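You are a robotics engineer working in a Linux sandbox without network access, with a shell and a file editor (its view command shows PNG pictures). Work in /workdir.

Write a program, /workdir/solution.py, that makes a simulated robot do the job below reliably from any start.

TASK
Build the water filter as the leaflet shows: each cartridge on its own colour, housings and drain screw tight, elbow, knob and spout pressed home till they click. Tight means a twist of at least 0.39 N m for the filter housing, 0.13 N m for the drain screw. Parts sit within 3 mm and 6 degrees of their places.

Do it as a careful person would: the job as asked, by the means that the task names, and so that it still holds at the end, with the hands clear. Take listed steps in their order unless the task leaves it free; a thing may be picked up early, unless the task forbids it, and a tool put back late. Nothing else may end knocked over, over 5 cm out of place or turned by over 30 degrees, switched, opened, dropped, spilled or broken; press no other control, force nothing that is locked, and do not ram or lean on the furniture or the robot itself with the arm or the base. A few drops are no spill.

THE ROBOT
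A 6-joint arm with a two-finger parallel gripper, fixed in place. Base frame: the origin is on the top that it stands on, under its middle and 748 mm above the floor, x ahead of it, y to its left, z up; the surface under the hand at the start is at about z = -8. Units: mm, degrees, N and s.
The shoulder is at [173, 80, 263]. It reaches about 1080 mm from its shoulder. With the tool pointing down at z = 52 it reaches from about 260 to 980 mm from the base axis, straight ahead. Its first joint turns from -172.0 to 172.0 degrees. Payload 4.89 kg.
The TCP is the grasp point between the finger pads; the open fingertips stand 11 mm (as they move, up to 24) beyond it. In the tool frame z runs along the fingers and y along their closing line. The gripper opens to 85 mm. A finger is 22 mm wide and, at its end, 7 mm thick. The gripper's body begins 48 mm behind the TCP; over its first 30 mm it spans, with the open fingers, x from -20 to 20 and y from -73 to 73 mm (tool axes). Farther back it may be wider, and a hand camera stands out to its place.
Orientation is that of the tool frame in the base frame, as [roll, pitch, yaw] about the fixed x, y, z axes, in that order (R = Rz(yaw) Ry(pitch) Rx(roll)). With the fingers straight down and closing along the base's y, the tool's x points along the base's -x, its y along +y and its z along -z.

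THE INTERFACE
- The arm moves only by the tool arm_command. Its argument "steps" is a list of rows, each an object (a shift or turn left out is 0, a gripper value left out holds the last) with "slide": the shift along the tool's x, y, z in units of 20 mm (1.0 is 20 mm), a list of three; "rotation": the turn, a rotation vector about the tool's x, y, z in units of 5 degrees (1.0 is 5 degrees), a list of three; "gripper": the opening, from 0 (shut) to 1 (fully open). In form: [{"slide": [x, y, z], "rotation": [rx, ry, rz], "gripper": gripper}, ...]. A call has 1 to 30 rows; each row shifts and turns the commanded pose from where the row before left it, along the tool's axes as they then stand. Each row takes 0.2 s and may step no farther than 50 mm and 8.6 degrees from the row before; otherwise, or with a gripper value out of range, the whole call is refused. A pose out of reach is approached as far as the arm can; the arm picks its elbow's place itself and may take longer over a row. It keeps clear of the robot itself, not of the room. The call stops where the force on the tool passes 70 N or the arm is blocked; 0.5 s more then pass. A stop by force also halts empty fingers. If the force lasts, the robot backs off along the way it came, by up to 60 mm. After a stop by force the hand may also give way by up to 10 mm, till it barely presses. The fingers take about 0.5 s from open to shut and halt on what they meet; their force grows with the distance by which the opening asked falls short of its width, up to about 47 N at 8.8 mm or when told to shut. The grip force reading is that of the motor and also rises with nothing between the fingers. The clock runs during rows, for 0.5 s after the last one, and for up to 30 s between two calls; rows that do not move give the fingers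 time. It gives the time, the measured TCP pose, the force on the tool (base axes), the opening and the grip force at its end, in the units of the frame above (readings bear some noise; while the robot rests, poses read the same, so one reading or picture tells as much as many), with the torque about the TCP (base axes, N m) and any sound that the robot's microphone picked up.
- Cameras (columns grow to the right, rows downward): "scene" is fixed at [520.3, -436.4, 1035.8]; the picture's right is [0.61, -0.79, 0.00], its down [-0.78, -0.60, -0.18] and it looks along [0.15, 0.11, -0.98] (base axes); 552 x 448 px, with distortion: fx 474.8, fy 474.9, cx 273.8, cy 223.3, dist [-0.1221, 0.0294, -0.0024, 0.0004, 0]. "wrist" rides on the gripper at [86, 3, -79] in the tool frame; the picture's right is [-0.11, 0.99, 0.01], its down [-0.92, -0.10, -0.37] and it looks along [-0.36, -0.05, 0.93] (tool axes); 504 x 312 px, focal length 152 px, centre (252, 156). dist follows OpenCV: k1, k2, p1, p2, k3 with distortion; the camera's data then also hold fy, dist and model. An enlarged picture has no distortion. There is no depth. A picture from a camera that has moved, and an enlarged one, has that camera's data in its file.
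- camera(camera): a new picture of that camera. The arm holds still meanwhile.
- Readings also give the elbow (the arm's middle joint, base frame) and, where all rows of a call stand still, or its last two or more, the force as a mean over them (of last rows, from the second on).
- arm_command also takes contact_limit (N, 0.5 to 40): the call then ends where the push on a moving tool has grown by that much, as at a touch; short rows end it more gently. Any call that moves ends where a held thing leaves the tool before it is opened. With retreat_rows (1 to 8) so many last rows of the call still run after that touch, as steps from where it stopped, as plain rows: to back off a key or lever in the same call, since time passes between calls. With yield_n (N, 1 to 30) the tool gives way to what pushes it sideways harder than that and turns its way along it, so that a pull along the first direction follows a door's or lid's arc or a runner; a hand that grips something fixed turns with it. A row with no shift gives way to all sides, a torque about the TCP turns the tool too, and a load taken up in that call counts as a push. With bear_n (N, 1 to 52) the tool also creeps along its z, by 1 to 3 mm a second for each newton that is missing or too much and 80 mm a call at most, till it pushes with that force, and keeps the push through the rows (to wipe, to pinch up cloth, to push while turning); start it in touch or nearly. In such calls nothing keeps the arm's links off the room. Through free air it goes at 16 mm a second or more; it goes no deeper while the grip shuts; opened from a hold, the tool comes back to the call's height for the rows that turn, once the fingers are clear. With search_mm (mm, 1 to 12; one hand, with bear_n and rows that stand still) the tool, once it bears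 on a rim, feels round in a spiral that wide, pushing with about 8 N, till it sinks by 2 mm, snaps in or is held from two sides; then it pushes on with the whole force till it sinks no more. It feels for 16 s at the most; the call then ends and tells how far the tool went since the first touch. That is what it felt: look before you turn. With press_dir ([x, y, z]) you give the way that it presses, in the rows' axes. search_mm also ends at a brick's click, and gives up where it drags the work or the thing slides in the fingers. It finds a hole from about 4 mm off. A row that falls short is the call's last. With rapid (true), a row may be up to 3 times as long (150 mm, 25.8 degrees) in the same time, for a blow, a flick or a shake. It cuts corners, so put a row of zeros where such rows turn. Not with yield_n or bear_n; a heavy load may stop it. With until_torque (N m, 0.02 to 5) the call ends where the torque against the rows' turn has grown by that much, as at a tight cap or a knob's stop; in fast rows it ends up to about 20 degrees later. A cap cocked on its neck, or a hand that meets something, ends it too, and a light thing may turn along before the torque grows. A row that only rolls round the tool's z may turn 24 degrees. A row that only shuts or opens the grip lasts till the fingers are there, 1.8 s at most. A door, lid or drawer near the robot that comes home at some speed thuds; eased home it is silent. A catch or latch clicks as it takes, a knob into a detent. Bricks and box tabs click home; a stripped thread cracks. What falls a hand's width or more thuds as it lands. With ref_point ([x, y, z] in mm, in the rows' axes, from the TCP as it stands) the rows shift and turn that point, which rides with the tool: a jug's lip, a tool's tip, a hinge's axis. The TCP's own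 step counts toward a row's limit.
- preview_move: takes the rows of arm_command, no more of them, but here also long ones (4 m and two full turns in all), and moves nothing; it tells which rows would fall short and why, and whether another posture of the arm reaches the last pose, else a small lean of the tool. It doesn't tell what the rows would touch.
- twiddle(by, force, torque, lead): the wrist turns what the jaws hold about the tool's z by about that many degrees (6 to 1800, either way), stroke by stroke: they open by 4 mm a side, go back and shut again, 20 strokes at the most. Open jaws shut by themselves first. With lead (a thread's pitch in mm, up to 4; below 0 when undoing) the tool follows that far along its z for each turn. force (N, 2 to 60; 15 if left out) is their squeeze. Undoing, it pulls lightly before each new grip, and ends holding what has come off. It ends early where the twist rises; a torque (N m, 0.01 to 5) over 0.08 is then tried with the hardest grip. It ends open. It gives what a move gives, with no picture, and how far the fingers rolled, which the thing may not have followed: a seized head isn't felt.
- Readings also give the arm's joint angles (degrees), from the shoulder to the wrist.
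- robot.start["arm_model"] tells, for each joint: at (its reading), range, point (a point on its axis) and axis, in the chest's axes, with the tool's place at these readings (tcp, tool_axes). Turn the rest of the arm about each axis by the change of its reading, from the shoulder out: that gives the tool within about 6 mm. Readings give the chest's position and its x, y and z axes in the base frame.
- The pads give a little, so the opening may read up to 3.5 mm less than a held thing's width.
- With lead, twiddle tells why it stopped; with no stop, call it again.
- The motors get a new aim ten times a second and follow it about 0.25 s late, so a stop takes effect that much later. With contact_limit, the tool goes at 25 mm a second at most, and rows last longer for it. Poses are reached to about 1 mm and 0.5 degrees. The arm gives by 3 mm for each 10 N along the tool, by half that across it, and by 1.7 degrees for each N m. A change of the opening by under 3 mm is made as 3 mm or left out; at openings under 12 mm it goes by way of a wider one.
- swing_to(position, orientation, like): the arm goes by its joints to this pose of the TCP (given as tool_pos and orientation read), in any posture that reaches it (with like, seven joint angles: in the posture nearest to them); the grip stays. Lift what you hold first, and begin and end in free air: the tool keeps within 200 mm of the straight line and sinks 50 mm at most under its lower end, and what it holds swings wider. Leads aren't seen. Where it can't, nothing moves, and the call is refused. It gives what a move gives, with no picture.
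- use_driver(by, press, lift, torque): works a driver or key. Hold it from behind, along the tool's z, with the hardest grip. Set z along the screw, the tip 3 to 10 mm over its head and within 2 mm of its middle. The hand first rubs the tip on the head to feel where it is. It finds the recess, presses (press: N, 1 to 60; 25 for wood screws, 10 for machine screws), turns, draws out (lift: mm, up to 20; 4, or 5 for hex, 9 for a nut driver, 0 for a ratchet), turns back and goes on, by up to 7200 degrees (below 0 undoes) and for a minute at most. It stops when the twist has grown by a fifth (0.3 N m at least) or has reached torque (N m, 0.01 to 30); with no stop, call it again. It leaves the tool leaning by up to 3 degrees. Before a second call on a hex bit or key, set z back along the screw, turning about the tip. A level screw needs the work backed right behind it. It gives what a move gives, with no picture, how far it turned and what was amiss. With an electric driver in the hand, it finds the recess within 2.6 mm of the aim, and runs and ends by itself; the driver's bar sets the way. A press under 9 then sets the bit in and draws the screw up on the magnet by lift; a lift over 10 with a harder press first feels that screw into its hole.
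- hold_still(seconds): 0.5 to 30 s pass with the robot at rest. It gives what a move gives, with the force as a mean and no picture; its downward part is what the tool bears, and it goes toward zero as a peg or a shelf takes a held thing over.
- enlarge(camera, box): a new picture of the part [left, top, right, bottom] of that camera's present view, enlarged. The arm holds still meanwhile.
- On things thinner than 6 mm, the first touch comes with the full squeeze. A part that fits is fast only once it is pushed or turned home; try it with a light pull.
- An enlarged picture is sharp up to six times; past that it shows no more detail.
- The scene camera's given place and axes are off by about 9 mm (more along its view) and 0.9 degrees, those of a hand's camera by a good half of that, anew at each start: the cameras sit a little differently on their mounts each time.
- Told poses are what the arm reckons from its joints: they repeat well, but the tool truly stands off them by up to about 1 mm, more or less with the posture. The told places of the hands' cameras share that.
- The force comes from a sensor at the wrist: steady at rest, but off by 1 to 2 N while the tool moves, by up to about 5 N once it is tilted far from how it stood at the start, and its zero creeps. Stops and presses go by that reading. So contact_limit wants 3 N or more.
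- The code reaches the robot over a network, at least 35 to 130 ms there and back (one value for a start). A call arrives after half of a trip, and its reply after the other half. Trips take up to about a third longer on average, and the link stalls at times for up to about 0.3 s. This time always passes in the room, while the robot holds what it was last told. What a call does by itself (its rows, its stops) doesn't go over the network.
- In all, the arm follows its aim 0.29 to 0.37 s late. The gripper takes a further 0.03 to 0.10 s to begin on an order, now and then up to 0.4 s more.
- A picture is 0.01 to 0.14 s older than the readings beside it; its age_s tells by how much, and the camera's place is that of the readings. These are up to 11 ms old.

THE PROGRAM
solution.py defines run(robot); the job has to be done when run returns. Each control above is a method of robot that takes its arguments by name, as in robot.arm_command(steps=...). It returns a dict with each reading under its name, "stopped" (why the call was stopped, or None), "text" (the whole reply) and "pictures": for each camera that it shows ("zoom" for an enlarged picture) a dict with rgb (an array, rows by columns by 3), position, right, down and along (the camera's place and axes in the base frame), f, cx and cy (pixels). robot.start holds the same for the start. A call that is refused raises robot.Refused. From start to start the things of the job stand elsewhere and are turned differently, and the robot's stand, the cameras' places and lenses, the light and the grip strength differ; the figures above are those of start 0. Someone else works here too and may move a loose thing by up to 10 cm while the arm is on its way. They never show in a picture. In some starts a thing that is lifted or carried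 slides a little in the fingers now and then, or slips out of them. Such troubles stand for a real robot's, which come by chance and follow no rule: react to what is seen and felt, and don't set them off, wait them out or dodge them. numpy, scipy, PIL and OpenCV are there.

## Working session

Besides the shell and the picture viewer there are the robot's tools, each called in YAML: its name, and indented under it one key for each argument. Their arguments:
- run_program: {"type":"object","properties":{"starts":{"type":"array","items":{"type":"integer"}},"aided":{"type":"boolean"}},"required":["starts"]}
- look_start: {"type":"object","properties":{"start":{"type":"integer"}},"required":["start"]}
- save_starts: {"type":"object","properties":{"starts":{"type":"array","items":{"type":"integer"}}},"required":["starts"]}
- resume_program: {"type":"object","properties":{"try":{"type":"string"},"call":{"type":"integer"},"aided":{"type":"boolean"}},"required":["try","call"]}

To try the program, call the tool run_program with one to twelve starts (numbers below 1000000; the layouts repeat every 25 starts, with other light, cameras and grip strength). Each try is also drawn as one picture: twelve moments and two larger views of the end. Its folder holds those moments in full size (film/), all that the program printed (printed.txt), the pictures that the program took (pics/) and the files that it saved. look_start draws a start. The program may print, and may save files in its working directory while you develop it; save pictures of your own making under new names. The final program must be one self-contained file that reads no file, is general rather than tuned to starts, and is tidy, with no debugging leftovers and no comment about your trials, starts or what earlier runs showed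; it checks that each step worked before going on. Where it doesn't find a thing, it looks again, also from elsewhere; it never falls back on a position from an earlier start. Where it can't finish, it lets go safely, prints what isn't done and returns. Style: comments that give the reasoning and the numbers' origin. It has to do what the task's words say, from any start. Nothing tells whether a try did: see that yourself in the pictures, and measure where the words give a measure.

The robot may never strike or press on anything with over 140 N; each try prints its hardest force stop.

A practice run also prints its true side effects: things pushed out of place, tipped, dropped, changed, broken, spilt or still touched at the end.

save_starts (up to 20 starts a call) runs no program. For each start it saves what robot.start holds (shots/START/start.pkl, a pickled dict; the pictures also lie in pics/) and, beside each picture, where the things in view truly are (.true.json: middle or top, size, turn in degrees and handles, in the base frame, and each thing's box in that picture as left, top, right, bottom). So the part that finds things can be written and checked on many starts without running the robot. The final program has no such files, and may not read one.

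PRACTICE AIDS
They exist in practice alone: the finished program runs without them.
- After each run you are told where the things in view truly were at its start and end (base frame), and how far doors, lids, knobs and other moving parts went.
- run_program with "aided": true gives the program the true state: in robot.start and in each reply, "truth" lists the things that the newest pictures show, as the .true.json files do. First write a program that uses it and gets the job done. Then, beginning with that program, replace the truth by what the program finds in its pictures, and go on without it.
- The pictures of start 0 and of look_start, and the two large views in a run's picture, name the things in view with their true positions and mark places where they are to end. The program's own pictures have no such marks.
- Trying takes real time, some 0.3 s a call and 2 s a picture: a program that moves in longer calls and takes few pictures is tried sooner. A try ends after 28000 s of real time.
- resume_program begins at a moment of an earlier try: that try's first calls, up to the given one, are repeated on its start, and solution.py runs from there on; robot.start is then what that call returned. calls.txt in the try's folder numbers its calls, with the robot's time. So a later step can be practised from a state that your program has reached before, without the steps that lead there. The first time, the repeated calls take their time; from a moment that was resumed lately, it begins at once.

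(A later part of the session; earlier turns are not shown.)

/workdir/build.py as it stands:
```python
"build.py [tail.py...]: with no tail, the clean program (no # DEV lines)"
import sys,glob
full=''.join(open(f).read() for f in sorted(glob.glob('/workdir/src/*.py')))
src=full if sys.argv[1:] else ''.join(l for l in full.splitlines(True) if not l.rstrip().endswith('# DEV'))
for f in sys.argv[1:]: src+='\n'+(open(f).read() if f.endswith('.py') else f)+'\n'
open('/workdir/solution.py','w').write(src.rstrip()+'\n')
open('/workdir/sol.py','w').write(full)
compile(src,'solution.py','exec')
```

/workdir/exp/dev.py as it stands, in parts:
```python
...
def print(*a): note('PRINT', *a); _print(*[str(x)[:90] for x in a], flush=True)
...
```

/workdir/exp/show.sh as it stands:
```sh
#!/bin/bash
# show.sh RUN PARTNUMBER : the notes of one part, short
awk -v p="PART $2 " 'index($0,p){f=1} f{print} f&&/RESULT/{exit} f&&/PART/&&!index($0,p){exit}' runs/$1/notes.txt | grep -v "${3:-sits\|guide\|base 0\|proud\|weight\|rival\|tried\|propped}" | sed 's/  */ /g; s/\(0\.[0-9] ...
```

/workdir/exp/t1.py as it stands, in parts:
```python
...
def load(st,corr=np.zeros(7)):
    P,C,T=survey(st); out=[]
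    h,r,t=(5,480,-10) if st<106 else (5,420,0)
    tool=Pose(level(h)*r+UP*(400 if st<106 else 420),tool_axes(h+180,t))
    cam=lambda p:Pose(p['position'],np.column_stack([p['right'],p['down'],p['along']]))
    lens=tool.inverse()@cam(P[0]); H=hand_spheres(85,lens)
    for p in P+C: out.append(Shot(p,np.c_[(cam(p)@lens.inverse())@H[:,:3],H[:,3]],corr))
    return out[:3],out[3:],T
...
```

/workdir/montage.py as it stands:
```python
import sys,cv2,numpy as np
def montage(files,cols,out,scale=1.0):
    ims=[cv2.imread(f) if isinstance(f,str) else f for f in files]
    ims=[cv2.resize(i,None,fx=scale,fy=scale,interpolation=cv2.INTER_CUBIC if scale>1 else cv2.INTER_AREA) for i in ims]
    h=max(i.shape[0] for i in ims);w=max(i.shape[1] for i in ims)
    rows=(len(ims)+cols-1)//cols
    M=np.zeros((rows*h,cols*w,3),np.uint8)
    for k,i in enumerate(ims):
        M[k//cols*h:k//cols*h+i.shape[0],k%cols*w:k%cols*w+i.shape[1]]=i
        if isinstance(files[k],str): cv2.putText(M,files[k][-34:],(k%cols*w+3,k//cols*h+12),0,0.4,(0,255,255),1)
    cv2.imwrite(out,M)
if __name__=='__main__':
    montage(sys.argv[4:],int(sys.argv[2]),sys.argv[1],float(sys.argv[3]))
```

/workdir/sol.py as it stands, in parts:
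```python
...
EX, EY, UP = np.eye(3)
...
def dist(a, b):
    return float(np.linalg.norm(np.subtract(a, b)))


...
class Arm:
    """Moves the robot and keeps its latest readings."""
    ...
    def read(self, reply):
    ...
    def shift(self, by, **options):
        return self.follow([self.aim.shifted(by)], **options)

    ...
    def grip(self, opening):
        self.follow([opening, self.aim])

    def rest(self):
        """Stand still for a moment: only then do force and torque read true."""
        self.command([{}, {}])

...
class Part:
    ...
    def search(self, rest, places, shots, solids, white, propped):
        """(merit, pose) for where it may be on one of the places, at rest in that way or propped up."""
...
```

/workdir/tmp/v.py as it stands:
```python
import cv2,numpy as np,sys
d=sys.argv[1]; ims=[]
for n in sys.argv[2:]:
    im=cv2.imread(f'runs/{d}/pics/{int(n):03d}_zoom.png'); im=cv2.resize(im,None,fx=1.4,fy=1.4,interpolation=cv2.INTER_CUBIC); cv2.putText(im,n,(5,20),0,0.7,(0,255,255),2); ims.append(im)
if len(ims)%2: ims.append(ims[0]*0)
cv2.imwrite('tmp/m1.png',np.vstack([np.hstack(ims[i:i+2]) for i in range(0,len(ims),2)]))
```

```bash
cd /workdir && cat > exp/rg.py <<'E'
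import glob,re,sys,pickle
for f in sorted(sum((glob.glob('runs/%s_*/notes.txt'%g) for g in sys.argv[1:]),[])):
    L=open(f).read().splitlines(); out=[]
    try: s=pickle.load(open(f.replace('notes.txt','log.pkl'),'rb'))['cal'][2]
    except Exception: s=0
    for i,l in enumerate(L):
        if 'PART 3' in l: break
        m=re.search(r'gripped (\S+) (\S+) \[(.*)\] (\S+)',l)
        if m: out.append('%s/%s fz%s sq%s'%(m[1],m[2],m[3].split()[2],m[4][:2]))
        if 'PRINT' in l: out.append('<'+l.split(': ')[-1][:16]+'>')
        if 'STOP' in l: out.append('STOP')
        if 'tamped' in l: out.append('t')
    print(f[5:17],'%.2f'%s,' | '.join(out)[:210])
E
python3 exp/rg.py '02[2-9]' '030' '032' '033' '048'
```

```text
022_start203 1.18 6.0/6.2 fz1.4 sq72 | 6.0/6.2 fz-0.2 sq71 | 6.0/6.2 fz0.6 sq71
022_start210 1.04 6.0/5.4 fz0.4 sq66 | 6.0/5.4 fz1.4 sq65 | <it has shifted> | 6.0/5.4 fz0.5 sq66
022_start211 1.20 6.1/6.3 fz1. sq61 | 6.1/6.3 fz1.4 sq60 | 6.1/6.3 fz1. sq61
022_start212 1.04 5.9/5.4 fz-0.3 sq76 | 5.9/5.4 fz0.1 sq77 | t | 5.7/5.4 fz0.5 sq76 | t
022_start213 1.13 6.1/5.9 fz0.4 sq82 | 6.1/5.9 fz0. sq82 | 6.1/5.9 fz-0.4 sq82
022_start214 1.17 5.6/6.1 fz0.2 sq61 | 5.9/6.1 fz0.1 sq61 | 5.9/6.1 fz0.2 sq61
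022_start215 1.16 5.9/6.0 fz0.2 sq84 | 5.6/6.0 fz0.1 sq84 | 5.9/6.0 fz0. sq83
022_start217 1.04 6.1/5.4 fz0.4 sq32 | 6.1/5.4 fz0.7 sq32 | 5.8/5.4 fz0.5 sq32
024_start211 1.20 6.1/6.3 fz1.2 sq61 | 6.1/6.3 fz1.4 sq61 | 6.1/6.3 fz1.1 sq61
024_start215 1.16 5.9/6.0 fz0.2 sq83 | 5.6/6.0 fz0.3 sq83 | 5.9/6.0 fz-0.1 sq83
024_start216 1.18 6.0/6.1 fz1.2 sq70 | 6.0/6.1 fz0.5 sq70 | 6.0/6.1 fz0.5 sq70
024_start218 1.09 5.9/5.7 fz0.4 sq75 | 5.9/5.7 fz0.7 sq75 | 5.5/5.7 fz0.6 sq74
024_start219 1.07 5.9/5.6 fz0.3 sq40 | 5.9/5.6 fz0.5 sq40 | 5.9/5.6 fz0.4 sq40
024_start220 1.07 5.6/5.6 fz0.9 sq46 | t | t | 5.9/5.6 fz0.6 sq46 | 5.9/5.6 fz0.2 sq45
024_start221 1.09 5.6/5.7 fz-0.1 sq84 | 5.9/5.7 fz0.9 sq85 | 5.9/5.7 fz0.6 sq85
024_start223 1.18 5.9/6.1 fz0.4 sq61 | 5.9/6.1 fz0.4 sq62 | 5.6/6.1 fz0.5 sq61 | STOP | <it has slipped o> | <no way to grip i> | <no way to grip i> | <no way to grip i> | <no way to grip i> | <no way to grip i> | <seal ring, co
030_start211 1.20 6.1/6.3 fz1.4 sq61 | 6.1/6.3 fz0.7 sq60 | 6.1/6.3 fz1.1 sq60
030_start218 1.09 5.9/5.7 fz0.1 sq75 | 5.9/5.7 fz0.5 sq75 | 5.5/5.7 fz0.6 sq74
030_start219 1.07 5.6/5.6 fz-0.2 sq40 | 5.9/5.6 fz-0.2 sq40 | t | 5.9/5.6 fz0.4 sq40
030_start222 1.15 6.1/6.0 fz-0.4 sq52 | 6.1/6.0 fz-0.2 sq52 | 6.1/6.0 fz0.3 sq52 | <no way to grip i>
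030_start223 1.18 STOP | 0.0/6.1 fz0.5 sq50 | <the jaws missed > | 4.8/6.1 fz2.7 sq60 | 5.9/6.1 fz0.8 sq62 | 5.6/6.1 fz0.8 sq61 | 4.8/6.1 fz4.5 sq60 | t | t
030_start224 1.15 6.0/6.0 fz0.6 sq54 | 6.0/6.0 fz0.4 sq55 | 6.0/6.0 fz0.4 sq55
030_start226 1.20 5.9/6.2 fz-0.3 sq78 | 5.7/6.2 fz0. sq78 | 5.9/6.2 fz0. sq77
030_start227 1.18 6.0/6.1 fz0.4 sq60 | 6.0/6.1 fz0.2 sq60 | 6.0/6.1 fz0. sq59 | 29.2/29.2 fz0.2 sq61
032_start253 1.19 6.0/6.2 fz0.3 sq38 | 6.0/6.2 fz0.4 sq37 | 6.0/6.2 fz0.5 sq38
032_start254 1.16 5.6/6.1 fz0.6 sq73 | 6.0/6.1 fz0.4 sq73 | 6.0/6.1 fz0.6 sq73
032_start255 1.09 0.0/5.7 fz0.7 sq40 | <the jaws missed > | 0.0/5.7 fz4.2 sq41 | <the jaws missed > | 5.5/5.7 fz0.3 sq49 | t | STOP | t | t | t | 5.9/5.7 fz0.3 sq50 | 5.9/5.7 fz0.1 sq50
032_start256 1.18 5.9/6.1 fz0.5 sq52 | 5.9/6.1 fz0.7 sq52 | 5.9/6.1 fz0.7 sq52
032_start257 1.16 6.0/6.0 fz0.6 sq60 | STOP | <it has slipped o> | 5.5/6.0 fz1.5 sq60 | 6.0/6.0 fz0.8 sq60 | 6.0/6.0 fz0.9 sq61
032_start258 1.05 6.0/5.4 fz-0.1 sq51 | 6.0/5.4 fz-0.2 sq51 | 5.6/5.4 fz-0.2 sq50
032_start259 1.08 5.5/5.6 fz-0.1 sq32 | 6.0/5.6 fz0.4 sq32 | 6.0/5.6 fz0. sq32
032_start260 1.04 6.0/5.4 fz0.5 sq32 | 5.6/5.4 fz1. sq32 | <it has shifted> | 6.0/5.4 fz0.4 sq32
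032_start262 1.04 5.9/5.4 fz-0.1 sq62 | 5.6/5.4 fz0.4 sq63 | 5.6/5.4 fz0.3 sq62
032_start263 1.13 6.0/5.9 fz-0.1 sq35 | 6.0/5.9 fz-0.1 sq35 | 6.0/5.9 fz0.4 sq35 | STOP | <it has slipped o> | 6.0/5.9 fz0.7 sq35
033_start264 1.17 6.0/6.1 fz0.2 sq36 | 6.0/6.1 fz0.4 sq36 | 6.0/6.1 fz-0.2 sq36
033_start265 1.16 5.6/6.1 fz0.4 sq61 | 6.0/6.1 fz0.4 sq62 | 6.0/6.1 fz0.3 sq62
033_start266 1.18 6.0/6.1 fz0.2 sq47 | 6.0/6.1 fz0.1 sq47 | 6.0/6.1 fz0.4 sq47
033_start267 1.04 6.0/5.4 fz0.2 sq58 | t | t | t | t | t | t | 6.0/5.4 fz0.2 sq57 | 6.0/5.4 fz0.8 sq58
033_start270 1.07 5.9/5.6 fz0.5 sq71 | 5.9/5.6 fz0.1 sq72 | 5.9/5.6 fz0.8 sq71
033_start271 1.09 6.0/5.7 fz-0.4 sq70 | 5.5/5.7 fz-0.1 sq70 | 6.0/5.7 fz-0.2 sq70 | STOP | <it has slipped o> | 0.0/5.7 fz0.2 sq50 | <the jaws missed > | 5.5/5.7 fz-0.2 sq69 | t
033_start274 1.15 5.9/6.0 fz0.2 sq38 | 5.9/6.0 fz1. sq38 | 5.9/6.0 fz0.5 sq38
033_start275 1.17 6.1/6.1 fz1.3 sq87 | 5.7/6.1 fz1.4 sq86 | t | 6.1/6.1 fz1.7 sq87
033_start276 1.20 6.0/6.3 fz0.1 sq30 | 6.0/6.3 fz0. sq30 | 6.0/6.3 fz1. sq30
033_start277 1.18 5.9/6.1 fz0.8 sq47 | STOP | <it has slipped o> | 5.9/6.1 fz0.2 sq46 | 5.9/6.1 fz0.6 sq48 | 5.9/6.1 fz1. sq47 | STOP | <it has slipped o> | 5.5/6.1 fz0.9 sq47 | <it is not where > | 28.5/29.2 fz3.3 sq48
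048_start255 1.09 STOP | 0.0/5.7 fz0.5 sq39 | <the jaws missed > | 4.8/5.7 fz1.2 sq48 | <it has slipped o> | STOP | 5.9/5.7 fz0.6 sq0. | 0.0/5.7 fz6.1 sq41 | <the jaws missed > | 0.0/5.7 fz5.9 sq41 | <the jaws missed > | 0.0/5.7
048_start264 1.17 6.0/6.1 fz0.1 sq36 | 5.6/6.1 fz-0.3 sq36 | 6.0/6.1 fz0.2 sq36
048_start274 1.15 5.9/6.0 fz0.4 sq38 | 5.9/6.0 fz0.4 sq38 | 5.9/6.0 fz0.4 sq38
048_start275 1.17 6.1/6.1 fz0.9 sq87 | 6.1/6.1 fz1.2 sq87 | 6.1/6.1 fz1.2 sq87
```

```bash
cd /workdir && sed -n 1,180p src/h_scout.py; sed -n 243,260p src/h_scout.py
```

```text
# --------------------------------------------------------------------------------------------------
# Looking round: the robot moves its camera to find the base and the parts.
# --------------------------------------------------------------------------------------------------

# Views of the whole bench as heading from the base's, distance and tilt: two of the near half and
# two of the far one. They are taken from above the leaflets, which stand 290 mm high.
OVERVIEWS = [(28, 450, 0), (9, 740, -15), (-16, 770, -20), (-22, 450, 0)]
OVERVIEW_HEIGHT = 420.0
# The share of a part's outline that a close view has to show: of one that is half hidden or mirrors
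# the table, of one that is where it was, and of one that is sought, as lookalikes match a good half.
FAINT, LIKELY, CERTAIN = 0.28, 0.4, 0.57


class Scout:
    def __init__(self, robot):
        self.arm = Arm(robot)
        self.camera, self.bench = Camera(self.arm), Bench()
        self.planner = Planner(self.arm, self.camera, self.bench)

    def body(self):
        part = self.bench.held
        return self.planner.body(self.arm.opening, self.bench.hold @ part.shape.skin if part else ())

    def keep_track(self):
        """Update where the held part is. Jaws that have shut have lost it."""
        bench = self.bench
        if bench.held:
            bench.held.pose = self.arm.pose @ bench.hold
            if self.arm.opening < 2:
                bench.held = None
                raise Trouble('it has slipped out of the jaws')
            if 'left the tool' in str(self.arm.stopped):
                raise Trouble('it is slipping')

    def travel(self, goal):
        arm, bench = self.arm, self.bench
        arm.unloaded()
        way = self.planner.route(arm.pose, goal, self.body(), Obstacles(bench.obstacles(bench.held)))
        # A tight stretch is taken slowly, ready to stop at a touch.
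        for tight, stretch in itertools.groupby(way, key=lambda step: step[1]):
            arm.follow([pose for pose, _ in stretch], **({'contact_limit': 12} if tight else {}))
            note('  tight', arm.pose.p) if tight else 0  # DEV
            self.keep_track()
            if arm.stopped:
                raise Blocked(arm.stopped)

    def overview(self, bearing, radius, tilt):
        camera = self.camera
        # Brackets and lenses differ: at no tilt, the picture is to reach 25 degrees back toward the robot.
        edge = camera.lens.R @ (0, -camera.picture['cy'], camera.picture['f'])
        axes = tool_axes(bearing + 180, tilt + 25 - np.degrees(np.arctan2(edge[0], edge[2])))
        self.travel(self.planner.lifted(Pose(radius * level(bearing), axes), OVERVIEW_HEIGHT))
        return camera.panorama()

    def overviews(self):
        return [self.overview(heading(self.bench.base.p) + aside, radius, tilt) for aside, radius, tilt in OVERVIEWS]

    def survey(self):
        """Find the base, learn the camera's error on it, and take stock of the parts."""
        bench, camera = self.bench, self.camera
        for bearing in (-15, 25, -55, 65):
            shots = [self.overview(bearing, 520, 0)]
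            base, scale, share = find_base(shots)
            if share > 0.45:
                break
        else:
            raise Trouble('the filter base is nowhere to be seen')
        bench.base = base
        shots += self.overviews()
        base, scale, camera.correction = calibrate(base, scale, shots, camera.correction, (18, 6, 2))
        bench.set_up(base, scale, shots)
        close = self.round_base()
        base, bench.scale, camera.correction = calibrate(base, scale, shots + close, camera.correction, (9, 2, 1))
        bench.boards = [board.placed(base @ bench.base.inverse()) for board in bench.boards]
        bench.base, bench.table = base, base.p[2]
        bench.discs = bench.disc_colours(close)
        for part in bench.take_stock(shots):
            part.pose = self.find(part, shots)
        bench.push_walls_back()

    def round_base(self):
        """Close views of the base. The camera's offset shows only where the hand turns between them."""
        bench, planner = self.bench, self.planner
        points = bench.base @ Shape(BASE_RODS, bench.scale).skin
        body, obstacles = self.body(), Obstacles(bench.obstacles())
        shots = []
        for aside, tilt in ((110, 35), (180, 20), (180, -30), (260, -20)):
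            axes = tool_axes(heading(bench.base.p) + aside, tilt)
            pose = Pose(points.mean(axis=0) - axes @ (self.camera.lens.p + 280 * unit((-0.1, 0, 1))), axes)
            # The parts aren't found yet; the tallest of them stands 160 mm high.
            pose = planner.rise(pose, body, 185)[-1]
            if planner.least_gap(pose, body, obstacles) > 20 and self.arm.can_reach(pose):
                self.travel(pose)
                shots.append(self.camera.look(points, 15, 0.6))
        return shots

    def views(self, part, points, distance, pixel_size, count=2):
        """Pictures of the points from several sides, as far as the arm gets there."""
        shots = []
        for _ in range(count):
            pose = self.planner.viewpoint(points, self.body(), part, [shot.eye for shot in shots], distance)
            if pose:
                self.travel(pose)
            shots.append(self.camera.look(points, 15, pixel_size))
        return shots

    def glance(self, part, spread=RESTING, least=LIKELY):
        """Refine the part's pose from where the hand is. False if it isn't there, None if it is hidden."""
        shots = [self.camera.look(part.pose @ part.shape.skin)]
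        if not self.in_view(part, shots):
            note('  hidden', part.kind.name)  # DEV
            return None
        pose, share = self.match(part, shots, spread)
        if share > least:
            part.pose = pose
        return bool(share > least)

    def inspect(self, part):
        """Match the part more freely, and from two sides."""
        shots = self.views(part, part.pose @ part.shape.skin, 230, 0.45)
        return self.match(part, shots, LOOSE) if self.in_view(part, shots) else (part.pose, 0.0)

    def in_view(self, part, shots):
        return any(shot.share_in_view(part.shape, part.pose, self.bench.solids(part)) > 0.35 for shot in shots)

    def match(self, part, shots, spread):
        """The pose near the part's own that suits the pictures best, and the share of its outline that is there."""
        shape, solids = part.shape, self.bench.solids(part)
        pose, share = fit(shape, part.pose, shots, spread, 5.0, solids)
        # A part that has shifted, leant over or turned still has some of its lines in place, so these are tried too.
        shifts = ground_grid((0, 0), 15 if spread[0] > 1 else 2.4, 0, 1.2)
        other, rival = seek(shape, part.variants(spread == LOOSE), shifts, shots, spread, solids)
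        marks = np.vstack([shape.middle, part.jutting])
        apart = np.linalg.norm(other @ marks - pose @ marks, axis=1).max()
        if rival > share + (0.05 if apart > 4 else 0.15) and (
                part.has_room(other, solids) or not part.has_room(pose, solids)):
            note('  rival %.2f %.2f' % (share, rival), other.p - pose.p)  # DEV
            pose, share = other, rival
        if spread in (SEATED, LOOSE) if part.kind is RING else spread == LOOSE and LIKELY < share < CERTAIN:
            other, rival = part.prop_up(pose, shots[0].eye, shots, solids)
            note('    tried %.2f %.2f' % (share, rival), other.p - pose.p, angle_between(other.z, UP), part.has_room(other, solids))  # DEV
            if rival > share + (0.04 if part.kind is RING else 0.15) and part.has_room(other, solids):
                note('  propped %.2f %.2f' % (share, rival), other.p - pose.p)  # DEV
                pose, share = other, rival
        note('  match', part.kind.name, len(shots), '%.2f' % share, pose @ part.shape.middle - part.middle, '%.1f' % angle_between(pose.z, part.pose.z), _true(part, pose))  # DEV
        # A bare boss has much the outline of a ring, and a wooden edge that of a tube, but not their colours.
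        red, green, _ = colour = part.colour(pose, shots, solids) / self.bench.white
        return pose, share * {RING: green < 0.8 * red, TUBE: suits(colour, TUBE)}.get(part.kind, True)

    def leads(self, part, overviews):
        """Poses that the part may have: its last one, then what shows round there, then all over the bench."""
        bench = self.bench

        def showing(shots, places):
            return (pose for _, pose in itertools.islice(bench.candidates(part, shots, places, thorough=True), 6))

        if part.pose:
            near = bench.places(part.middle, 170)
            yield part.pose
            if len(near) and not overviews:
                yield from showing(self.views(part, near, 330, 1.1, 3), near)
        yield from showing(overviews or self.overviews(), bench.places(bench.centre, BENCH_RADIUS))

    def find(self, part, overviews=()):
        """Look closely at lead after lead till one is certain. Gives the best pose, None if none is likely."""
        bench, last, best = self.bench, part.pose, (None, LIKELY)
        bench.unsure = part.solids() if last else []
        if part.at is not None:
            bench.unsure += part.solids(bench.seat(part, part.kind.rest))
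        try:
            for part.pose in self.leads(part, overviews):
                best = max(best, self.inspect(part), key=share_of)
                # Any round thing lends a ring much of its outline.
                if share_of(best) > CERTAIN + 0.15 * (part.kind is RING):
                    break
                bench.unsure += part.solids(best[0]) if best[0] else []
        finally:
            bench.unsure, part.pose = [], best[0] or last
        return best[0]

            bench.hold = arm.pose.inverse() @ slid
        self.keep_track()
```

```bash
cd /workdir && bash exp/show.sh 032_start255 0 'guide\|base 0\|weight' | head -30; echo; bash exp/show.sh 030_start223 0 'guide\|base 0\|weight' | head -24; echo; bash exp/show.sh 033_start271 2 'guide\|base 0\|weight' | head -40
```

```text
37 #64 PART 0 seal ring 76.0
37 #64 plan az 150 tilt 0 -> az 150 tilt 0 cost 5 11 [ 742.1 -198. 44.6]
72 #66 match seal ring 1 0.94 [0.1 0.2 0.4] 0.2 TRUE[-0.6 -0. -0. ] tilt 0
80 #70 gripped 0.0 5.7 [ 0.1 -0.1 0.7] 40.4
82 #71 PRINT seal ring: the jaws missed it
91 #78 rival 0.09 0.23 [ -3.5 -12.4 -2.2]
91 #78 tried 0.23 0.96 [-9.3 -9.5 -5.2] 16.801912473921107 True
91 #78 propped 0.23 0.96 [-9.3 -9.5 -5.2]
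91 #78 match seal ring 2 0.96 [-14.2 -24.7 -5.4] 16.7 TRUE[-0.5 -0.2 -0.6] tilt 17
91 #78 sits [ -33.9 -204.2 -39.4] lean 16.8 yaw 0.0
91 #78 plan az 123 tilt 0 -> az 165 tilt -6 cost 4 9 [ 742.1 -198. 44.6]
109 #80 match seal ring 1 0.97 [-0.4 0.2 0.1] 0.1 TRUE[-0.1 -0.4 -0.8] tilt 17
117 #84 gripped 0.0 5.7 [-0.2 0.5 4.2] 41.4
118 #85 PRINT seal ring: the jaws missed it
128 #92 rival 0.31 0.97 [-8.8 0.7 0.2]
128 #92 tried 0.97 0.97 [-0. -0. 0.] 14.344748870959867 True
128 #92 match seal ring 2 0.97 [-13.7 1.2 -1.4] 2.5 TRUE[-0.4 -0.6 -0.4] tilt 15
128 #92 sits [ -45.9 -211.8 -40.6] lean 14.3 yaw 0.0
128 #92 plan az 62 tilt 10 -> az 150 tilt -4 cost 4 10 [ 742.1 -198. 44.6]
139 #94 match seal ring 1 0.97 [0.1 0. 0. ] 0.2 TRUE[-0.5 -0.6 -0.4] tilt 15
148 #98 gripped 5.5 5.7 [-0.1 -0.2 0.3] 49.6
148 #99 match seal ring 1 0.93 [-0.1 -0.1 0.1] 0.4 TRUE[-0.5 -0.5 -0.6] tilt 15
155 #102 in hand 0.92 0.91 aside 0.3 [-0.2 -0. -0.2] [-0.1 0. -0. ] TRUE[ 0.3 -0.4 -0.8] tilt 1 TRUE[ 0.1 -0.3 -1. ] tilt 1
158 #107 over [ 0.3 -0.6 2.5] 0.5
160 #108 down [ 1.8 -1.3 -0.4] [ 2.9 -2.7 0.5] 
164 #111 tried 0.48 0.69 [ 4.8 -0.7 -2.7] 21.277883515432006 False
164 #111 match seal ring 1 0.48 [0.1 0.2 2.5] 0.9 TRUE[-0.1 -0.6 7.4] tilt 15
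168 #116 tried 0.78 0.82 [0. 0. 0.2] 12.749244340751074 True
168 #116 propped 0.78 0.82 [0. 0. 0.2]
168 #116 match seal ring 2 0.82 [-0. -0.6 9.1] 12.7 TRUE[ 0.1 -0.3 0.7] tilt 15

98 #73 PART 0 seal ring 76.0
98 #73 plan az 135 tilt 0 -> az 150 tilt -0 cost 3 9 [ 789.4 -177.7 46.5]
116 #75 match seal ring 1 0.95 [ 0.2 -0. 0.1] 0.1 TRUE[ 0.2 0.1 -0. ] tilt 0
125 #79 STOP 
125 #79 gripped 0.0 6.1 [-0.6 -0.8 0.5] 50.8
126 #80 PRINT seal ring: the jaws missed it
136 #87 rival 0.15 0.57 [-5. -8.3 -0.8]
136 #87 propped 0.57 0.98 [-2.7 -3. -3.7]
136 #87 match seal ring 2 0.98 [-11.3 -17.2 -3.8] 16.6 TRUE[-0.6 0.4 -0.2] tilt 17
136 #87 sits [-102.3 -199.6 -41.9] lean 16.7 yaw 0.0
136 #87 plan az 97 tilt 0 -> az 165 tilt -9 cost 5 10 [ 789.4 -177.7 46.5]
158 #89 match seal ring 1 0.97 [-0.2 0.2 0. ] 0.1 TRUE[-0.4 0.2 -0.3] tilt 17
167 #93 gripped 4.8 6.1 [ 0.8 -0.8 2.7] 60.4
167 #94 rival 0.38 0.94 [-3.2 3.5 0.2]
167 #94 match seal ring 1 0.94 [-3.5 4.3 0.3] 1.3 TRUE[ 0.1 -0.1 -0.6] tilt 18
173 #97 in hand 0.88 0.92 aside 1.0 [ 0.8 -0.1 -0.1] [-0.7 0.6 0.2] TRUE[-0.2 -0.2 -0.9] tilt 1 TRUE[ 0.6 -0.4 -0.9] tilt 1
177 #102 over [-0.1 -0.1 2.5] -1.3
178 #103 down [ 0.1 0.5 -2.1] [ 0. -0.8 -0.8] 
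182 #106 match seal ring 1 0.93 [ 0.4 -0.1 0.9] 0.2 TRUE[-0.4 -0.3 -0.7] tilt 0
182 #106 sits [ 0.5 0.1 -18.4] lean 0.2 yaw 0.0
182 #106 sits [ 0.5 0.1 -18.4] lean 0.2 yaw 0.0
182 #106 proud 0.9
182 #106 PART 1 seal ring 0.0

144 #104 PART 2 seal ring -76.0
144 #104 plan az 135 tilt 0 -> az 150 tilt -0 cost 8 13 [ 654.1 -179.4 38. ]
150 #106 match seal ring 1 0.95 [0.1 0.4 0.6] 0.3 TRUE[ 0.6 -0.1 0.2] tilt 0
160 #110 gripped 6.0 5.7 [-0.4 -0.1 -0.2] 70.4
160 #111 match seal ring 1 0.92 [-0.5 0.1 0.3] 0.3 TRUE[ 0.2 -0.2 -0.1] tilt 0
163 #113 STOP 
163 #113 PRINT seal ring: it has slipped out of the jaws
173 #120 tried 0.14 0.23 [ -3.7 2.1 -10.6] 40.78 True
173 #120 propped 0.14 0.23 [ -3.7 2.1 -10.6]
173 #120 match seal ring 2 0.23 [ -3.2 2.7 -13.3] 40.6 TRUE[ 6.3 -1.2 -114.4] tilt 0
183 #130 candidate seal ring 0.71 [ 427.5 -293. 5.7] 0.99
190 #134 tried 0.93 0.93 [ 0. -0. 0.] 0.39 True
190 #134 match seal ring 2 0.93 [-0.2 0.3 0.8] 0.4 TRUE[ 0.7 -0.3 -0.5] tilt 0
190 #134 sits [ -44.5 -249.6 -34. ] lean 0.4 yaw 0.0
190 #164 plan az 135 tilt 0 -> az 150 tilt -0 cost 4 10 [ 654.1 -179.4 38. ]
202 #166 match seal ring 1 0.95 [-0.1 0.1 0.2] 0.2 TRUE[ 0.8 -0.3 -0.7] tilt 0
212 #170 gripped 0.0 5.7 [-0.6 -0.5 0.2] 50.7
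213 #171 PRINT seal ring: the jaws missed it
222 #178 rival 0.47 0.94 [1.7 3.9 0.7]
222 #178 tried 0.94 0.94 [-0. 0. 0.] 1.2609293282146912 True
222 #178 match seal ring 2 0.94 [ 2.7 6.2 -0.7] 1.2 TRUE[ 0.2 -0.6 0. ] tilt 0
222 #178 sits [ -48.1 -243.8 -34.5] lean 1.2 yaw 0.0
222 #206 plan az 103 tilt 0 -> az 150 tilt -0 cost 4 9 [ 654.1 -179.4 38. ]
236 #208 match seal ring 1 0.92 [0.1 0.2 0.4] 0.6 TRUE[ 0.1 -0.7 -0.4] tilt 0
245 #212 gripped 5.5 5.7 [ 0.1 -1.1 -0.2] 69.3
245 #213 match seal ring 1 0.92 [-0.8 1.2 0.3] 1.0 TRUE[-0.2 -0.9 -0.7] tilt 0
252 #216 in hand 0.91 0.91 aside 0.5 [0.4 0.2 0. ] [0.3 0.4 0.1] TRUE[ 0.2 -0.2 -0.3] tilt 1 TRUE[ 0.5 -0.5 -0.3] tilt 1
255 #221 over [-0.3 0.1 2.3] -0.3
257 #222 down [ 0.3 -0.2 -1. ] [-0.1 -0.7 -0.1] 
261 #225 tried 0.77 0.87 [-0.9 -0.2 5.3] 37.71084820574509 False
261 #225 match seal ring 1 0.77 [0.6 0.1 3.9] 0.9 TRUE[-0.4 -0.5 4.6] tilt 12
266 #230 tried 0.74 0.87 [-0.1 -1. 10.1] 12.296521741036141 True
266 #230 propped 0.74 0.87 [-0.1 -1. 10.1]
266 #230 match seal ring 2 0.87 [-0.2 0.6 9. ] 12.3 TRUE[ 0.2 -0.9 -0.6] tilt 12
266 #230 sits [-0.7 0.1 -8.9] lean 12.3 yaw 0.0
266 #230 proud 9.0
277 #236 tamped [ 0.7 0.4 -0.5] [-2.5 -0.2 5.7]
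279 #238 slow way out
284 #240 tried 0.88 0.73 [0.1 0. 2.5] 30.51 False
284 #240 match seal ring 1 0.88 [-0.8 -0.2 0.5] 1.3 TRUE[-0.5 -0.1 -0. ] tilt 0
```

```bash
cd /workdir && cat src/f_bench.py; cat exp/v.py; ls runs/048_start255/pics | sed -n 60,90p
```

```text
# --------------------------------------------------------------------------------------------------
# The bench: what is known to stand where.
# --------------------------------------------------------------------------------------------------

# Tall parts come first, so that what they hide is allowed for when the others are sought.
KIT = [(TUBE, 3), (SPOUT, 1), (RING, 3)] + [(kind, 1) for kind in CARTRIDGES[::-1]] + [
    (HOUSING, 3), (KNOB, 1), (SCREW, 1), (ELBOW, 1)]
BENCH_RADIUS = 620.0  # how far round the base they are sought
PLAIN = 0.44  # the share of a part's outline that an overview has to show; chance edges make up some 0.4


def awkward(points):
    """How far the points are from the middle of the arm's reach."""
    return np.abs(np.linalg.norm(points[..., :2], axis=-1) - 600)


class Bench:
    def __init__(self):
        self.base = self.centre = self.rack = self.white = None
        self.scale, self.table = 1.0, 0.0
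        self.boards, self.walls, self.ridge, self.discs, self.parts = [], [], [], [], []
        self.unsure = []  # the solids of a part that is being sought, where it was last seen
        self.held = self.hold = None  # the part in the jaws, and its pose in the tool frame

    def set_up(self, base, scale, shots):
        self.base, self.centre, self.scale, self.table = base, base.p, scale, base.p[2]
        # The flat tops of the ports tell what white looks like in this light.
        self.white = colour_at(shots, np.array([self.on_base(port + 7.5 * level(angle), PORT_TOP)
                                                for port in PORTS for angle in (0, 120, 240)]))
        self.boards = find_boards(shots, self.table, self.white)
        self.place_walls(shots)

    def disc_colours(self, shots):
        """The kind of cartridge for each boss: the order in which the discs best show their tones."""
        discs = [np.array([self.on_base(at + 13.4 * level(angle), DISC_TOP) for angle in range(0, 360, 15)])
                 for at in BOSSES]
        logs = [np.log(colour_at(shots, disc, self.solids()) + 8) for disc in discs]
        return max(itertools.permutations(CARTRIDGES),
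                   key=lambda kinds: sum(TONES[kind.tone](*log) for kind, log in zip(kinds, logs)))

    def on_base(self, at, height):
        return self.base @ (self.scale * (at + height * UP))

    def seat(self, part, height):
        """The part's pose in its place on the base, with its foot at that height."""
        return Pose(self.on_base(part.at, height), self.base.R @ turn(UP * part.facing))

    def assembly(self):
        """The shape of the base with all that is on it."""
        return Shape([rod.placed(Pose(), self.scale) for rod in BASE_RODS]
                     + [rod.placed(self.base.inverse()) for part in self.parts if part.seated for rod in part.solids()])

    def move_base(self, pose):
        for part in self.parts:
            if part.seated:
                part.pose = pose @ self.base.inverse() @ part.pose
        self.base = pose

    def tops(self):
        """The flat things that a part can rest on, beside the table."""
        plate = self.base and PLATE.placed(self.base, self.scale)
        return [top for top in (plate, self.rack) if top]

    def solids(self, without=None):
        """All that can hide a part."""
        return (self.boards + self.tops()
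                + [rod.placed(self.base, self.scale) for rod in BASE_RODS + BOSS_CORES if self.base]
                + [solid for part in self.parts if part is not without and part.pose for solid in part.solids()])

    def obstacles(self, without=None):
        """All that the arm can hit: also the table, the walls, and the robot's own stand and foot."""
        return self.solids(without) + self.unsure + self.ridge + self.walls + [
            Box((-2000, -2000, -2000), (2000, 2000, self.table)), Box((-160, -160, -20), (160, 160, 0)),
            Rod((60, 0, 0), (60, 0, 350), 90)]

    def place_walls(self, shots):
        """The bench is in a corner: one wall is behind the leaflets, the other beyond its right end."""
        if self.boards:
            board = min(self.boards, key=lambda board: dist(board.middle, self.centre))
            frame = Pose(self.centre, turn(UP * heading(board.pose.x)))
            end = find_table_end(shots, frame)
            # In pictures of the room they stand at least 50 mm behind the leaflet and 12 beyond the wood.
            back = Pose(board.pose @ (board.half * (0, -1, 1)), (end or frame).R @ turn(UP * 90))
            self.walls = [Box((gap, -2000, -2000), (500, 2000, 2000), side)
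                          for gap, side in ((50, back), (12, end)) if side]

    def push_walls_back(self):
        """No wall can stand nearer than where a part has been seen."""
        skin = np.concatenate([part.pose @ part.shape.skin for part in self.parts if part.pose] + [[self.centre]])
        self.walls = [wall.placed(Pose(max(-wall.distance(skin).min(), 0) * wall.pose.x)) for wall in self.walls]

    def floor_at(self, point):
        """The height of the table or the flat top under the point."""
        under = np.r_[point[:2], self.table + 1]
        return max([self.table] + [top.middle[2] + top.half[2] for top in self.tops() if top.distance(under) < 0])

    def places(self, centre, radius):
        """Points on the table, or on what stands flat on it, where a part may be."""
        places = ground_grid(centre, radius, self.table)
        for board in self.boards:
            local = board.pose.local(places)
            places = places[(local[:, 1] < -board.half[1]) | (np.abs(local[:, 0]) > board.half[0])]
        for wall in self.walls:
            places = places[wall.distance(places) > -20]
        for top in self.tops() + self.ridge:
            places[top.distance(places + UP) < 0, 2] = top.middle[2] + top.half[2]
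        return places

    def spare_poses(self, part):
        """The part's usual rests on a roomy spot within easy reach. Other work lies farther from the base."""
        spots = ground_grid(self.centre, 290, self.table, 15)
        room = np.min([solid.distance(spots + 5 * UP) for solid in self.solids(part) + self.ridge], axis=0)
        # The base gets more room than the rest, because it grows tall.
        room = np.minimum(room, self.tops()[0].distance(spots) - 40)
        spot = spots[np.argmax(np.minimum(room, 100) - 0.3 * awkward(spots))]
        return [rest.shifted(spot - (rest @ part.shape.middle) * (1, 1, 0)) for rest in part.rests()[:2]]

    def ways_to_rest(self, part, places):
        """(rest, places) for how and where the part may be, first as it comes and then after a fall."""
        kind, scale = part.kind, self.scale
        on_table = np.c_[places[:, :2], np.full(len(places), self.table)]
        if kind is RING:
            yield Pose(), on_table + scale * RIDGE_TOP * UP
        elif kind is TUBE:
            yield Pose(), on_table + scale * RACK_TUBES[0, 2] * UP
        elif kind is SPOUT and self.rack:
            # Its hole is at one end of the rack, and it leans toward its hook there.
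            ends = np.abs(self.rack.pose.local(on_table))[:, :2] - scale * RACK_SPOUT[:2]
            yield tipped(0, 4), on_table[np.hypot(*ends.T) < 14] + scale * RACK_SPOUT[2] * UP
        for rest in part.rests():
            yield rest, places

    def can_be(self, part, pose, solids):
        taken = [other.middle for other in self.parts
                 if other is not part and other.pose and (other.kind is part.kind or not other.seated)]
        return part.has_room(pose, solids) and all(dist(pose @ part.shape.middle, spot) > 20 for spot in taken)

    def candidates(self, part, shots, places, thorough=False):
        """(merit, pose) for where the part may be: where it plainly shows as that is found, then the rest."""
        solids, finds = self.solids(part), []

        def best_finds(least):
            while finds and max(merit for merit, _ in finds) > least:
                merit, pose = max(finds, key=lambda find: find[0])
                finds[:] = [find for find in finds if dist(find[1] @ part.shape.middle, pose @ part.shape.middle) > 20]
                note('  candidate', part.kind.name, '%.2f' % merit, pose @ part.shape.middle, pose.z[2])  # DEV
                yield merit, pose

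        for propped, (rest, spots) in itertools.product((False, True)[:1 + thorough], self.ways_to_rest(part, places)):
            if len(spots):
                finds += [find for find in part.search(rest, spots, shots, solids, self.white, propped)
                          if self.can_be(part, find[1], solids)]
                yield from best_finds(PLAIN if part.kind.tone else 0.8 * PLAIN)
        yield from best_finds(0.22)

    def take_stock(self, shots):
        """Find the kit's parts round the base. Gives those that didn't show plainly."""
        doubtful = []
        for kind, count in KIT:
            finds = self.candidates(Part(kind, self.scale), shots, self.places(self.base.p, BENCH_RADIUS))
            finds = list(itertools.islice(finds, count))
            if kind is TUBE:
                finds = [(1, pose) for pose in self.find_rack([pose for _, pose in finds], shots)] or finds
            for merit, pose in finds + [(0, None)] * (count - len(finds)):
                self.parts.append(Part(kind, self.scale, pose))
                doubtful += self.parts[-1:] * int(merit < PLAIN)
            if kind is RING and len(finds) > 1:
                self.ridge = [self.ridge_under([pose.p for _, pose in finds])]
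        return doubtful

    def find_rack(self, tubes, shots):
        """Place the rack by any two of its row of tubes, which is on its far side. Gives the row."""
        shape = Shape([TUBE.rods[0].placed(Pose(at)) for at in RACK_TUBES], self.scale)
        slots, finds = RACK_TUBES * self.scale, []
        for (a, b), (first, second) in itertools.product(itertools.permutations(tubes, 2),
                                                         itertools.combinations(slots, 2)):
            if abs(dist(a.p, b.p) - dist(first, second)) < 6 and cross(a.p - self.base.p, b.p - a.p)[2] > 0:
                axes = turn(UP * heading(b.p - a.p))
                finds.append(fit(shape, Pose(a.p - axes @ first, axes), shots, FLAT))
        pose, share = max(finds, key=share_of, default=(None, 0))
        self.rack_merit = sorted({round(find[1], 2) for find in finds})[::-1]  # DEV
        if share < 0.25:
            return []
        self.rack = RACK.placed(pose, self.scale)
        return [Pose(pose @ slot) for slot in slots]

    def ridge_under(self, feet):
        """The ridge is some 20 mm wide and runs through the row of rings."""
        a, b = max(itertools.combinations(feet, 2), key=lambda pair: dist(*pair))
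        half = dist(a, b) / 2 + 40
        frame = Pose(np.r_[(a + b)[:2] / 2, self.table], turn(UP * heading(b - a)))
        return Box((-half, -13, 0), (half, 13, RIDGE_TOP * self.scale - 1), frame)


"v.py run call call ... -> tmp/m1.png with the zoom pictures taken at these calls"
import cv2,numpy as np,sys,glob
def bycall(d):
    F=sorted(glob.glob(f'/workdir/runs/{d}/pics/*_zoom.png'),key=lambda f:int(f.split('/')[-1].split('_')[0]))
    C=[int(l.split()[0]) for l in open(f'/workdir/runs/{d}/calls.txt') if 'enlarge' in l]
    return dict(zip(C,F))
if __name__=='__main__':
    M=bycall(sys.argv[1]); ims=[]
    for n in sys.argv[2:]:
        n=min(M,key=lambda c:abs(c-int(n))); im=cv2.imread(M[n]); cv2.putText(im,str(n),(5,20),0,0.6,(0,255,255),2); ims.append(im)
    k=2 if len(ims)<5 else 3
    while len(ims)%k: ims.append(ims[0]*0)
    cv2.imwrite('tmp/m1.png',np.vstack([np.hstack(ims[i:i+k]) for i in range(0,len(ims),k)]))
039_zoom.png
040_zoom.json
040_zoom.png
041_zoom.json
041_zoom.png
042_zoom.json
042_zoom.png
043_zoom.json
043_zoom.png
044_zoom.json
044_zoom.png
045_zoom.json
045_zoom.png
046_zoom.json
046_zoom.png
047_zoom.json
047_zoom.png
051_zoom.json
051_zoom.png
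052_zoom.json
052_zoom.png
053_zoom.json
053_zoom.png
054_zoom.json
054_zoom.png
055_zoom.json
055_zoom.png
056_zoom.json
056_zoom.png
057_zoom.json
057_zoom.png
```

```bash
cd /workdir && ls -t exp | head -12; cat $(ls -t exp/p*.py exp/t*.py 2>/dev/null | head -1); cat exp/rp.py | head -60
```

```text
rg.py
b1.py
r1.py
pv.py
r2.py
pv3.py
pv2.py
lint.py
lf.py
sp2.py
sp1.py
q2.py
np.set_printoptions(precision=1, suppress=True, linewidth=200)
def run(robot):
    arm = Arm(robot); z = arm.pose.p[2] - 28; top = arm.aim
    def ring():
        T = robot.camera(camera='wrist')['truth']
        print('%.1f' % (arm.pose.p[2] - z), arm.force, arm.opening, [(t['centre'], t['tilt'], t['yaw']) for t in T if 'ring' in t['name'] and dist(t['centre'][:2], arm.pose.p[:2]) < 20])
    for w in (50.6, 52, 53.4):
        arm.grip(56); arm.grip(w)
        ok = arm.shift(-30 * UP, step=3, contact_limit=10); ring()
        arm.follow([top])
"replay: R=Run('018_start0'); f,args,shots=R.at(call,name) rebuilds the Fitter at a logged call; draw(shot,[(shape,pose,colour)])"
import sys; sys.path+=['.','exp']
from data import *
import types,sol,builtins
from montage import montage
np.set_printoptions(precision=1,suppress=True,linewidth=200)
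sol.note=lambda *a:print(*a); sol._true=lambda *a:''
class Run:
    def __init__(s,name):
        s.d=glob.glob('/workdir/runs/'+name)[0]; s.L=pickle.load(open(s.d+'/log.pkl','rb')); s.F=files(s.d); s.lens=Pose(*s.L['lens'])
        s.first=np.r_[0,np.cumsum([r*c for r,c,*_ in s.L['log']])]; s.states=s.L['states']; s.st=int(s.d.split('start')[-1].split('_')[0])
    def shot(s,n):
        rows,cols,tp,tR,w=s.L['log'][n]; F=iter(s.F[s.first[n]:])
        sh=Shot(mosaic([[pic(next(F)) for i in range(cols)] for j in range(rows)]),carried(Pose(tp,tR),hand_spheres(w,s.lens)),s.L['cal'][3]); sh.tool=Pose(tp,tR); return sh
    def at(s,call,name=None):
        return s.build(min((x for x in s.states if name in (None,x['name'])),key=lambda x:abs(x['call']-call)))
    def build(s,x):
        f=Fitter(types.SimpleNamespace(preview_move=lambda **k:{'text':''},start=pickle.load(open('shots/%d/start.pkl'%(s.st%25),'rb')))); b=f.bench
        f.camera.lens=f.planner.lens=s.lens
        P=lambda p:p and Pose(*p); B=lambda v:v and Box(-v[2],v[2],Pose(v[0],v[1]))
        b.base,b.scale,b.table,b.white,b.walls,b.rack,b.ridge,b.boards=P(x['base']),x['scale'],x['table'],x['white'],[B(v) for v in x.get('walls',[])],B(x['rack']),[B(x['ridge'])] if x['ridge'] else [],[B(v) for v in x['boards']]
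        b.centre=P(s.states[0]['base']).p
        for name,pose,at,facing,seated,fast in x['parts']:
            p=Part([k for k,_ in KIT if k.name==name][0],b.scale,P(pose)); p.at,p.facing,p.seated,p.fast=at,facing,seated,fast; b.parts.append(p)
        f.arm.pose=f.arm.aim=P(x['tool']); f.arm.q=x['q']; f.arm.opening=x['opening']
        if x.get('held') is not None: b.held,b.hold=b.parts[x['held']],P(x['hold'])
        args=[b.parts[v] if t=='part' else P(v) if t=='pose' else [s.shot(n) for n in v] if t=='shots' else v for t,v in x['args']]
        n=iter(range(x['shot'],9999)); f.camera.look=lambda *a,**k:s.shot(next(n))
        return f,args,x
def draw(shot,items,solids=(),size=620,crop=None,gain=1.3):
    im=np.clip(shot.rgb[...,::-1]*gain,0,255).astype('u1'); lo=np.zeros(2)
    if crop is not None:
        px=shot.project(crop); lo=np.clip(px.min(0)-25,0,None).astype(int); hi=(px.max(0)+25).astype(int); im=im[lo[1]:hi[1],lo[0]:hi[0]]
    k=size/max(im.shape); im=cv2.resize(im,None,fx=k,fy=k,interpolation=cv2.INTER_CUBIC)
    for (shape,pose),c in zip(items,[(0,255,0),(255,0,255),(0,255,255),(255,255,0)]*9):
        for u in (shot.project(shot.outline(shape,pose,7*shot.pixel_size(pose@shape.middle)/k,solids)[0])-lo+0.5)*k-0.5: cv2.circle(im,tuple((u*16).astype(int)),12,c,-1,cv2.LINE_AA,4)
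    return im
```

```bash
cd /workdir && python3 exp/v.py 048_start255 78 95 100 130 135 140
```

```text
(no output)
```

View /workdir/tmp/m1.png

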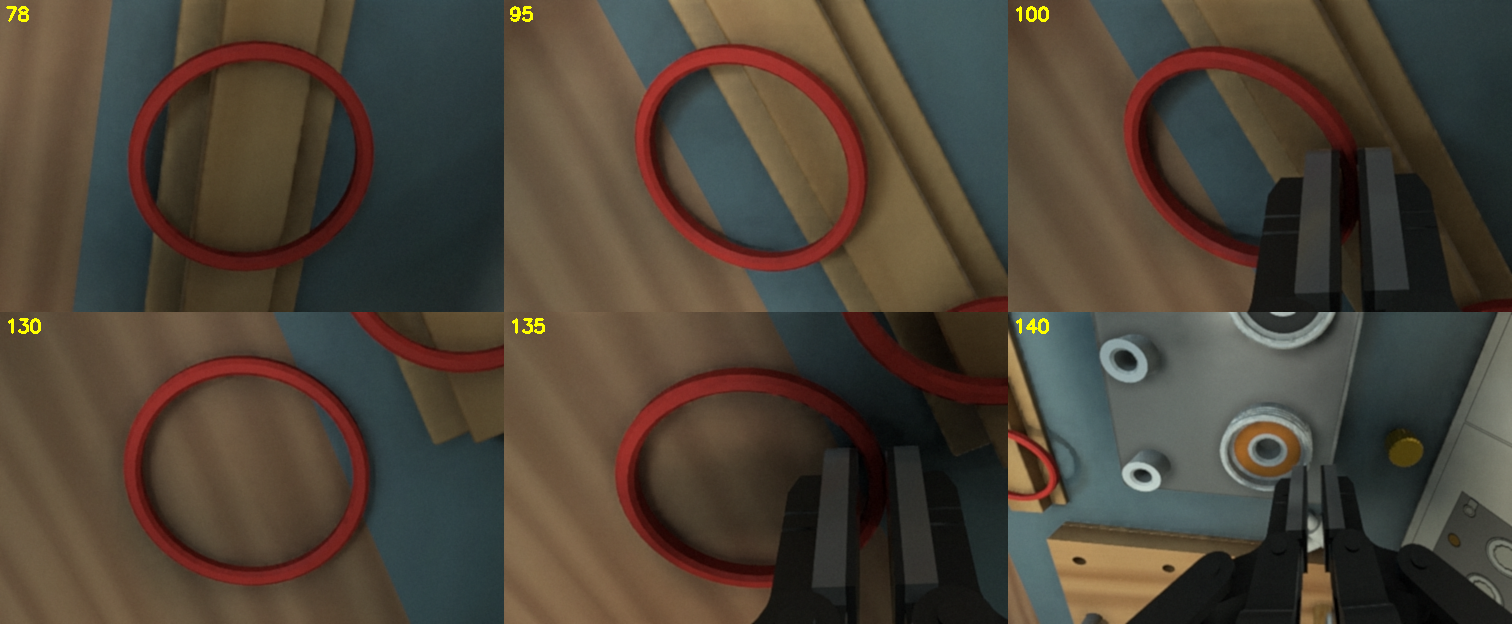

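```bash
cd /workdir && sed -n 231,238p runs/048_start255/calls.txt; cat > exp/r3.py <<'E'
np.set_printoptions(precision=2, suppress=True, linewidth=200)
def run(robot):
    arm = Arm(robot); top = arm.aim
    def ring(tag):
        T = robot.camera(camera='wrist')['truth']
        print(tag, arm.pose.p, arm.force, arm.opening, arm.squeeze, [(t['centre'], t['tilt']) for t in T if 'ring' in t['name'] and dist(t['centre'][:2], arm.pose.p[:2]) < 50], arm.stopped and arm.stopped[:50])
    ring('start')
    for k in range(12):
        arm.shift(-0.5 * UP); arm.rest(); print('%.2f %.2f' % (arm.aim.p[2], arm.pose.p[2]), arm.force)
        if arm.force[2] > 4: break
    arm.grip(12); ring('12')
    arm.grip(0); ring('shut')
    arm.shift(20 * UP, contact_limit=12); ring('up')
E
python3 build.py exp/r3.py
```

```text
231 241.3 s preview_move
232 244.7 s arm_command
233 244.8 s enlarge
234 246.3 s arm_command
235 251.2 s arm_command
236 252.4 s arm_command
237 253.7 s arm_command
238 255.6 s arm_command
```

resume_program:
  try: "048_start255"
  call: 236
  aided: true

```text
start 255: the program ran to its end; ended at 258 s after 9 calls; force stops 1, the hardest at 70 N; side effects: the hand isn't clear of wf seal1; picture: runs/049_start255/film.png
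truly, at the start (base frame, mm): filter base middle [661.0, -167.0, 21.0], turned -38.0 degrees; seal ring middle [524.0, -261.0, 13.0], turned 133.0 degrees; core tube middle [825.0, -447.0, 53.0], turned 62.0 degrees; sediment cartridge middle [473.0, -319.0, 42.0], turned -72.0 degrees; seal ring middle [604.0, -314.0, 13.0], turned -30.0 degrees; core tube middle [869.0, -394.0, 53.0], turned -6.0 degrees; carbon cartridge middle [439.0, -90.0, 42.0], turned 26.0 degrees; seal ring middle [678.0, -363.0, 13.0], turned 123.0 degrees; core tube middle [912.0, -342.0, 53.0], turned 39.0 degrees; resin cartridge middle [651.0, -22.0, 42.0], turned -99.0 degrees; filter housing middle [495.0, -13.0, 25.0], turned -128.0 degrees; filter housing middle [430.0, 122.0, 25.0], turned 105.0 degrees; filter housing middle [348.0, -251.0, 25.0], turned -132.0 degrees; inlet elbow middle [843.0, -228.0, 5.0], turned 99.0 degrees; drain screw middle [796.0, -131.0, 10.0], turned -18.0 degrees; flow knob middle [983.0, -367.0, 12.0], turned -151.0 degrees
truly, at the end (base frame, mm): filter base middle [661.0, -167.0, 21.0], turned -38.0 degrees; core tube middle [825.0, -447.0, 53.0], turned 62.0 degrees; sediment cartridge middle [473.0, -319.0, 42.0], turned -72.0 degrees; seal ring middle [668.0, -438.0, 0.0], turned -174.0 degrees; core tube middle [869.0, -394.0, 53.0], turned -6.0 degrees; carbon cartridge middle [439.0, -90.0, 42.0], turned 26.0 degrees; seal ring middle [675.0, -366.0, 13.0], turned 122.0 degrees; core tube middle [912.0, -342.0, 53.0], turned 39.0 degrees; resin cartridge middle [651.0, -22.0, 42.0], turned -99.0 degrees; filter housing middle [495.0, -13.0, 25.0], turned -128.0 degrees; filter housing middle [430.0, 122.0, 25.0], turned 105.0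 degrees; filter housing middle [348.0, -251.0, 25.0], turned -132.0 degrees; inlet elbow middle [843.0, -228.0, 5.0], turned 99.0 degrees; drain screw middle [796.0, -131.0, 10.0], turned -18.0 degrees; flow knob middle [983.0, -367.0, 12.0], turned -151.0 degrees; filter spout middle [952.0, -262.0, 72.0], turned 95.0 degrees
start [ 688.7 -423.8   24.8] [-0.5  0.2  3.2] 21.6 0.1 [([666.0, -437.0, 0.0], 0)] False
24.30 24.80 [-0.9  0.2  5. ]
12 [ 688.9 -424.1   25. ] [-0.8 -0.2  5.2] 11.7 0.0 [([666.0, -437.0, 0.0], 0)] False
shut [ 688.6 -423.8   25.5] [-1.3  1.   7.3] 0.0 42.2 [([668.0, -438.0, 0.0], 0)] False
up [ 688.8 -423.4   36.5] [ 0.  -0.4 -0.5] 0.0 41.8 [([668.0, -438.0, 0.0], 0)] stopped in row 1: the held thing left the tool; th
```

```bash
cd /workdir && ls runs/049_start255/pics | tail; cat runs/049_start255/calls.txt | tail -12; python3 - <<'E'
import cv2,glob,numpy as np
F=sorted(glob.glob('runs/049_start255/pics/*wrist.png'))[-4:]
ims=[cv2.resize(cv2.imread(f)[90:250,150:350],None,fx=3.5,fy=3.5,interpolation=cv2.INTER_CUBIC) for f in F]
ims=[np.clip(i*1.6,0,255).astype('u1') for i in ims]
cv2.imwrite('tmp/m1.png',np.vstack([np.hstack(ims[:2]),np.hstack(ims[2:])]))
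E
```

```text
264_wrist.json
264_wrist.png
268_wrist.json
268_wrist.png
270_wrist.json
270_wrist.png
272_wrist.json
272_wrist.png
234 246.3 s arm_command
235 251.2 s arm_command
236 252.4 s arm_command
237 252.5 s camera
238 253.4 s arm_command
239 254.5 s arm_command
240 255.8 s arm_command
241 255.9 s camera
242 257.1 s arm_command
243 257.2 s camera
244 258.3 s arm_command
245 258.4 s camera
```

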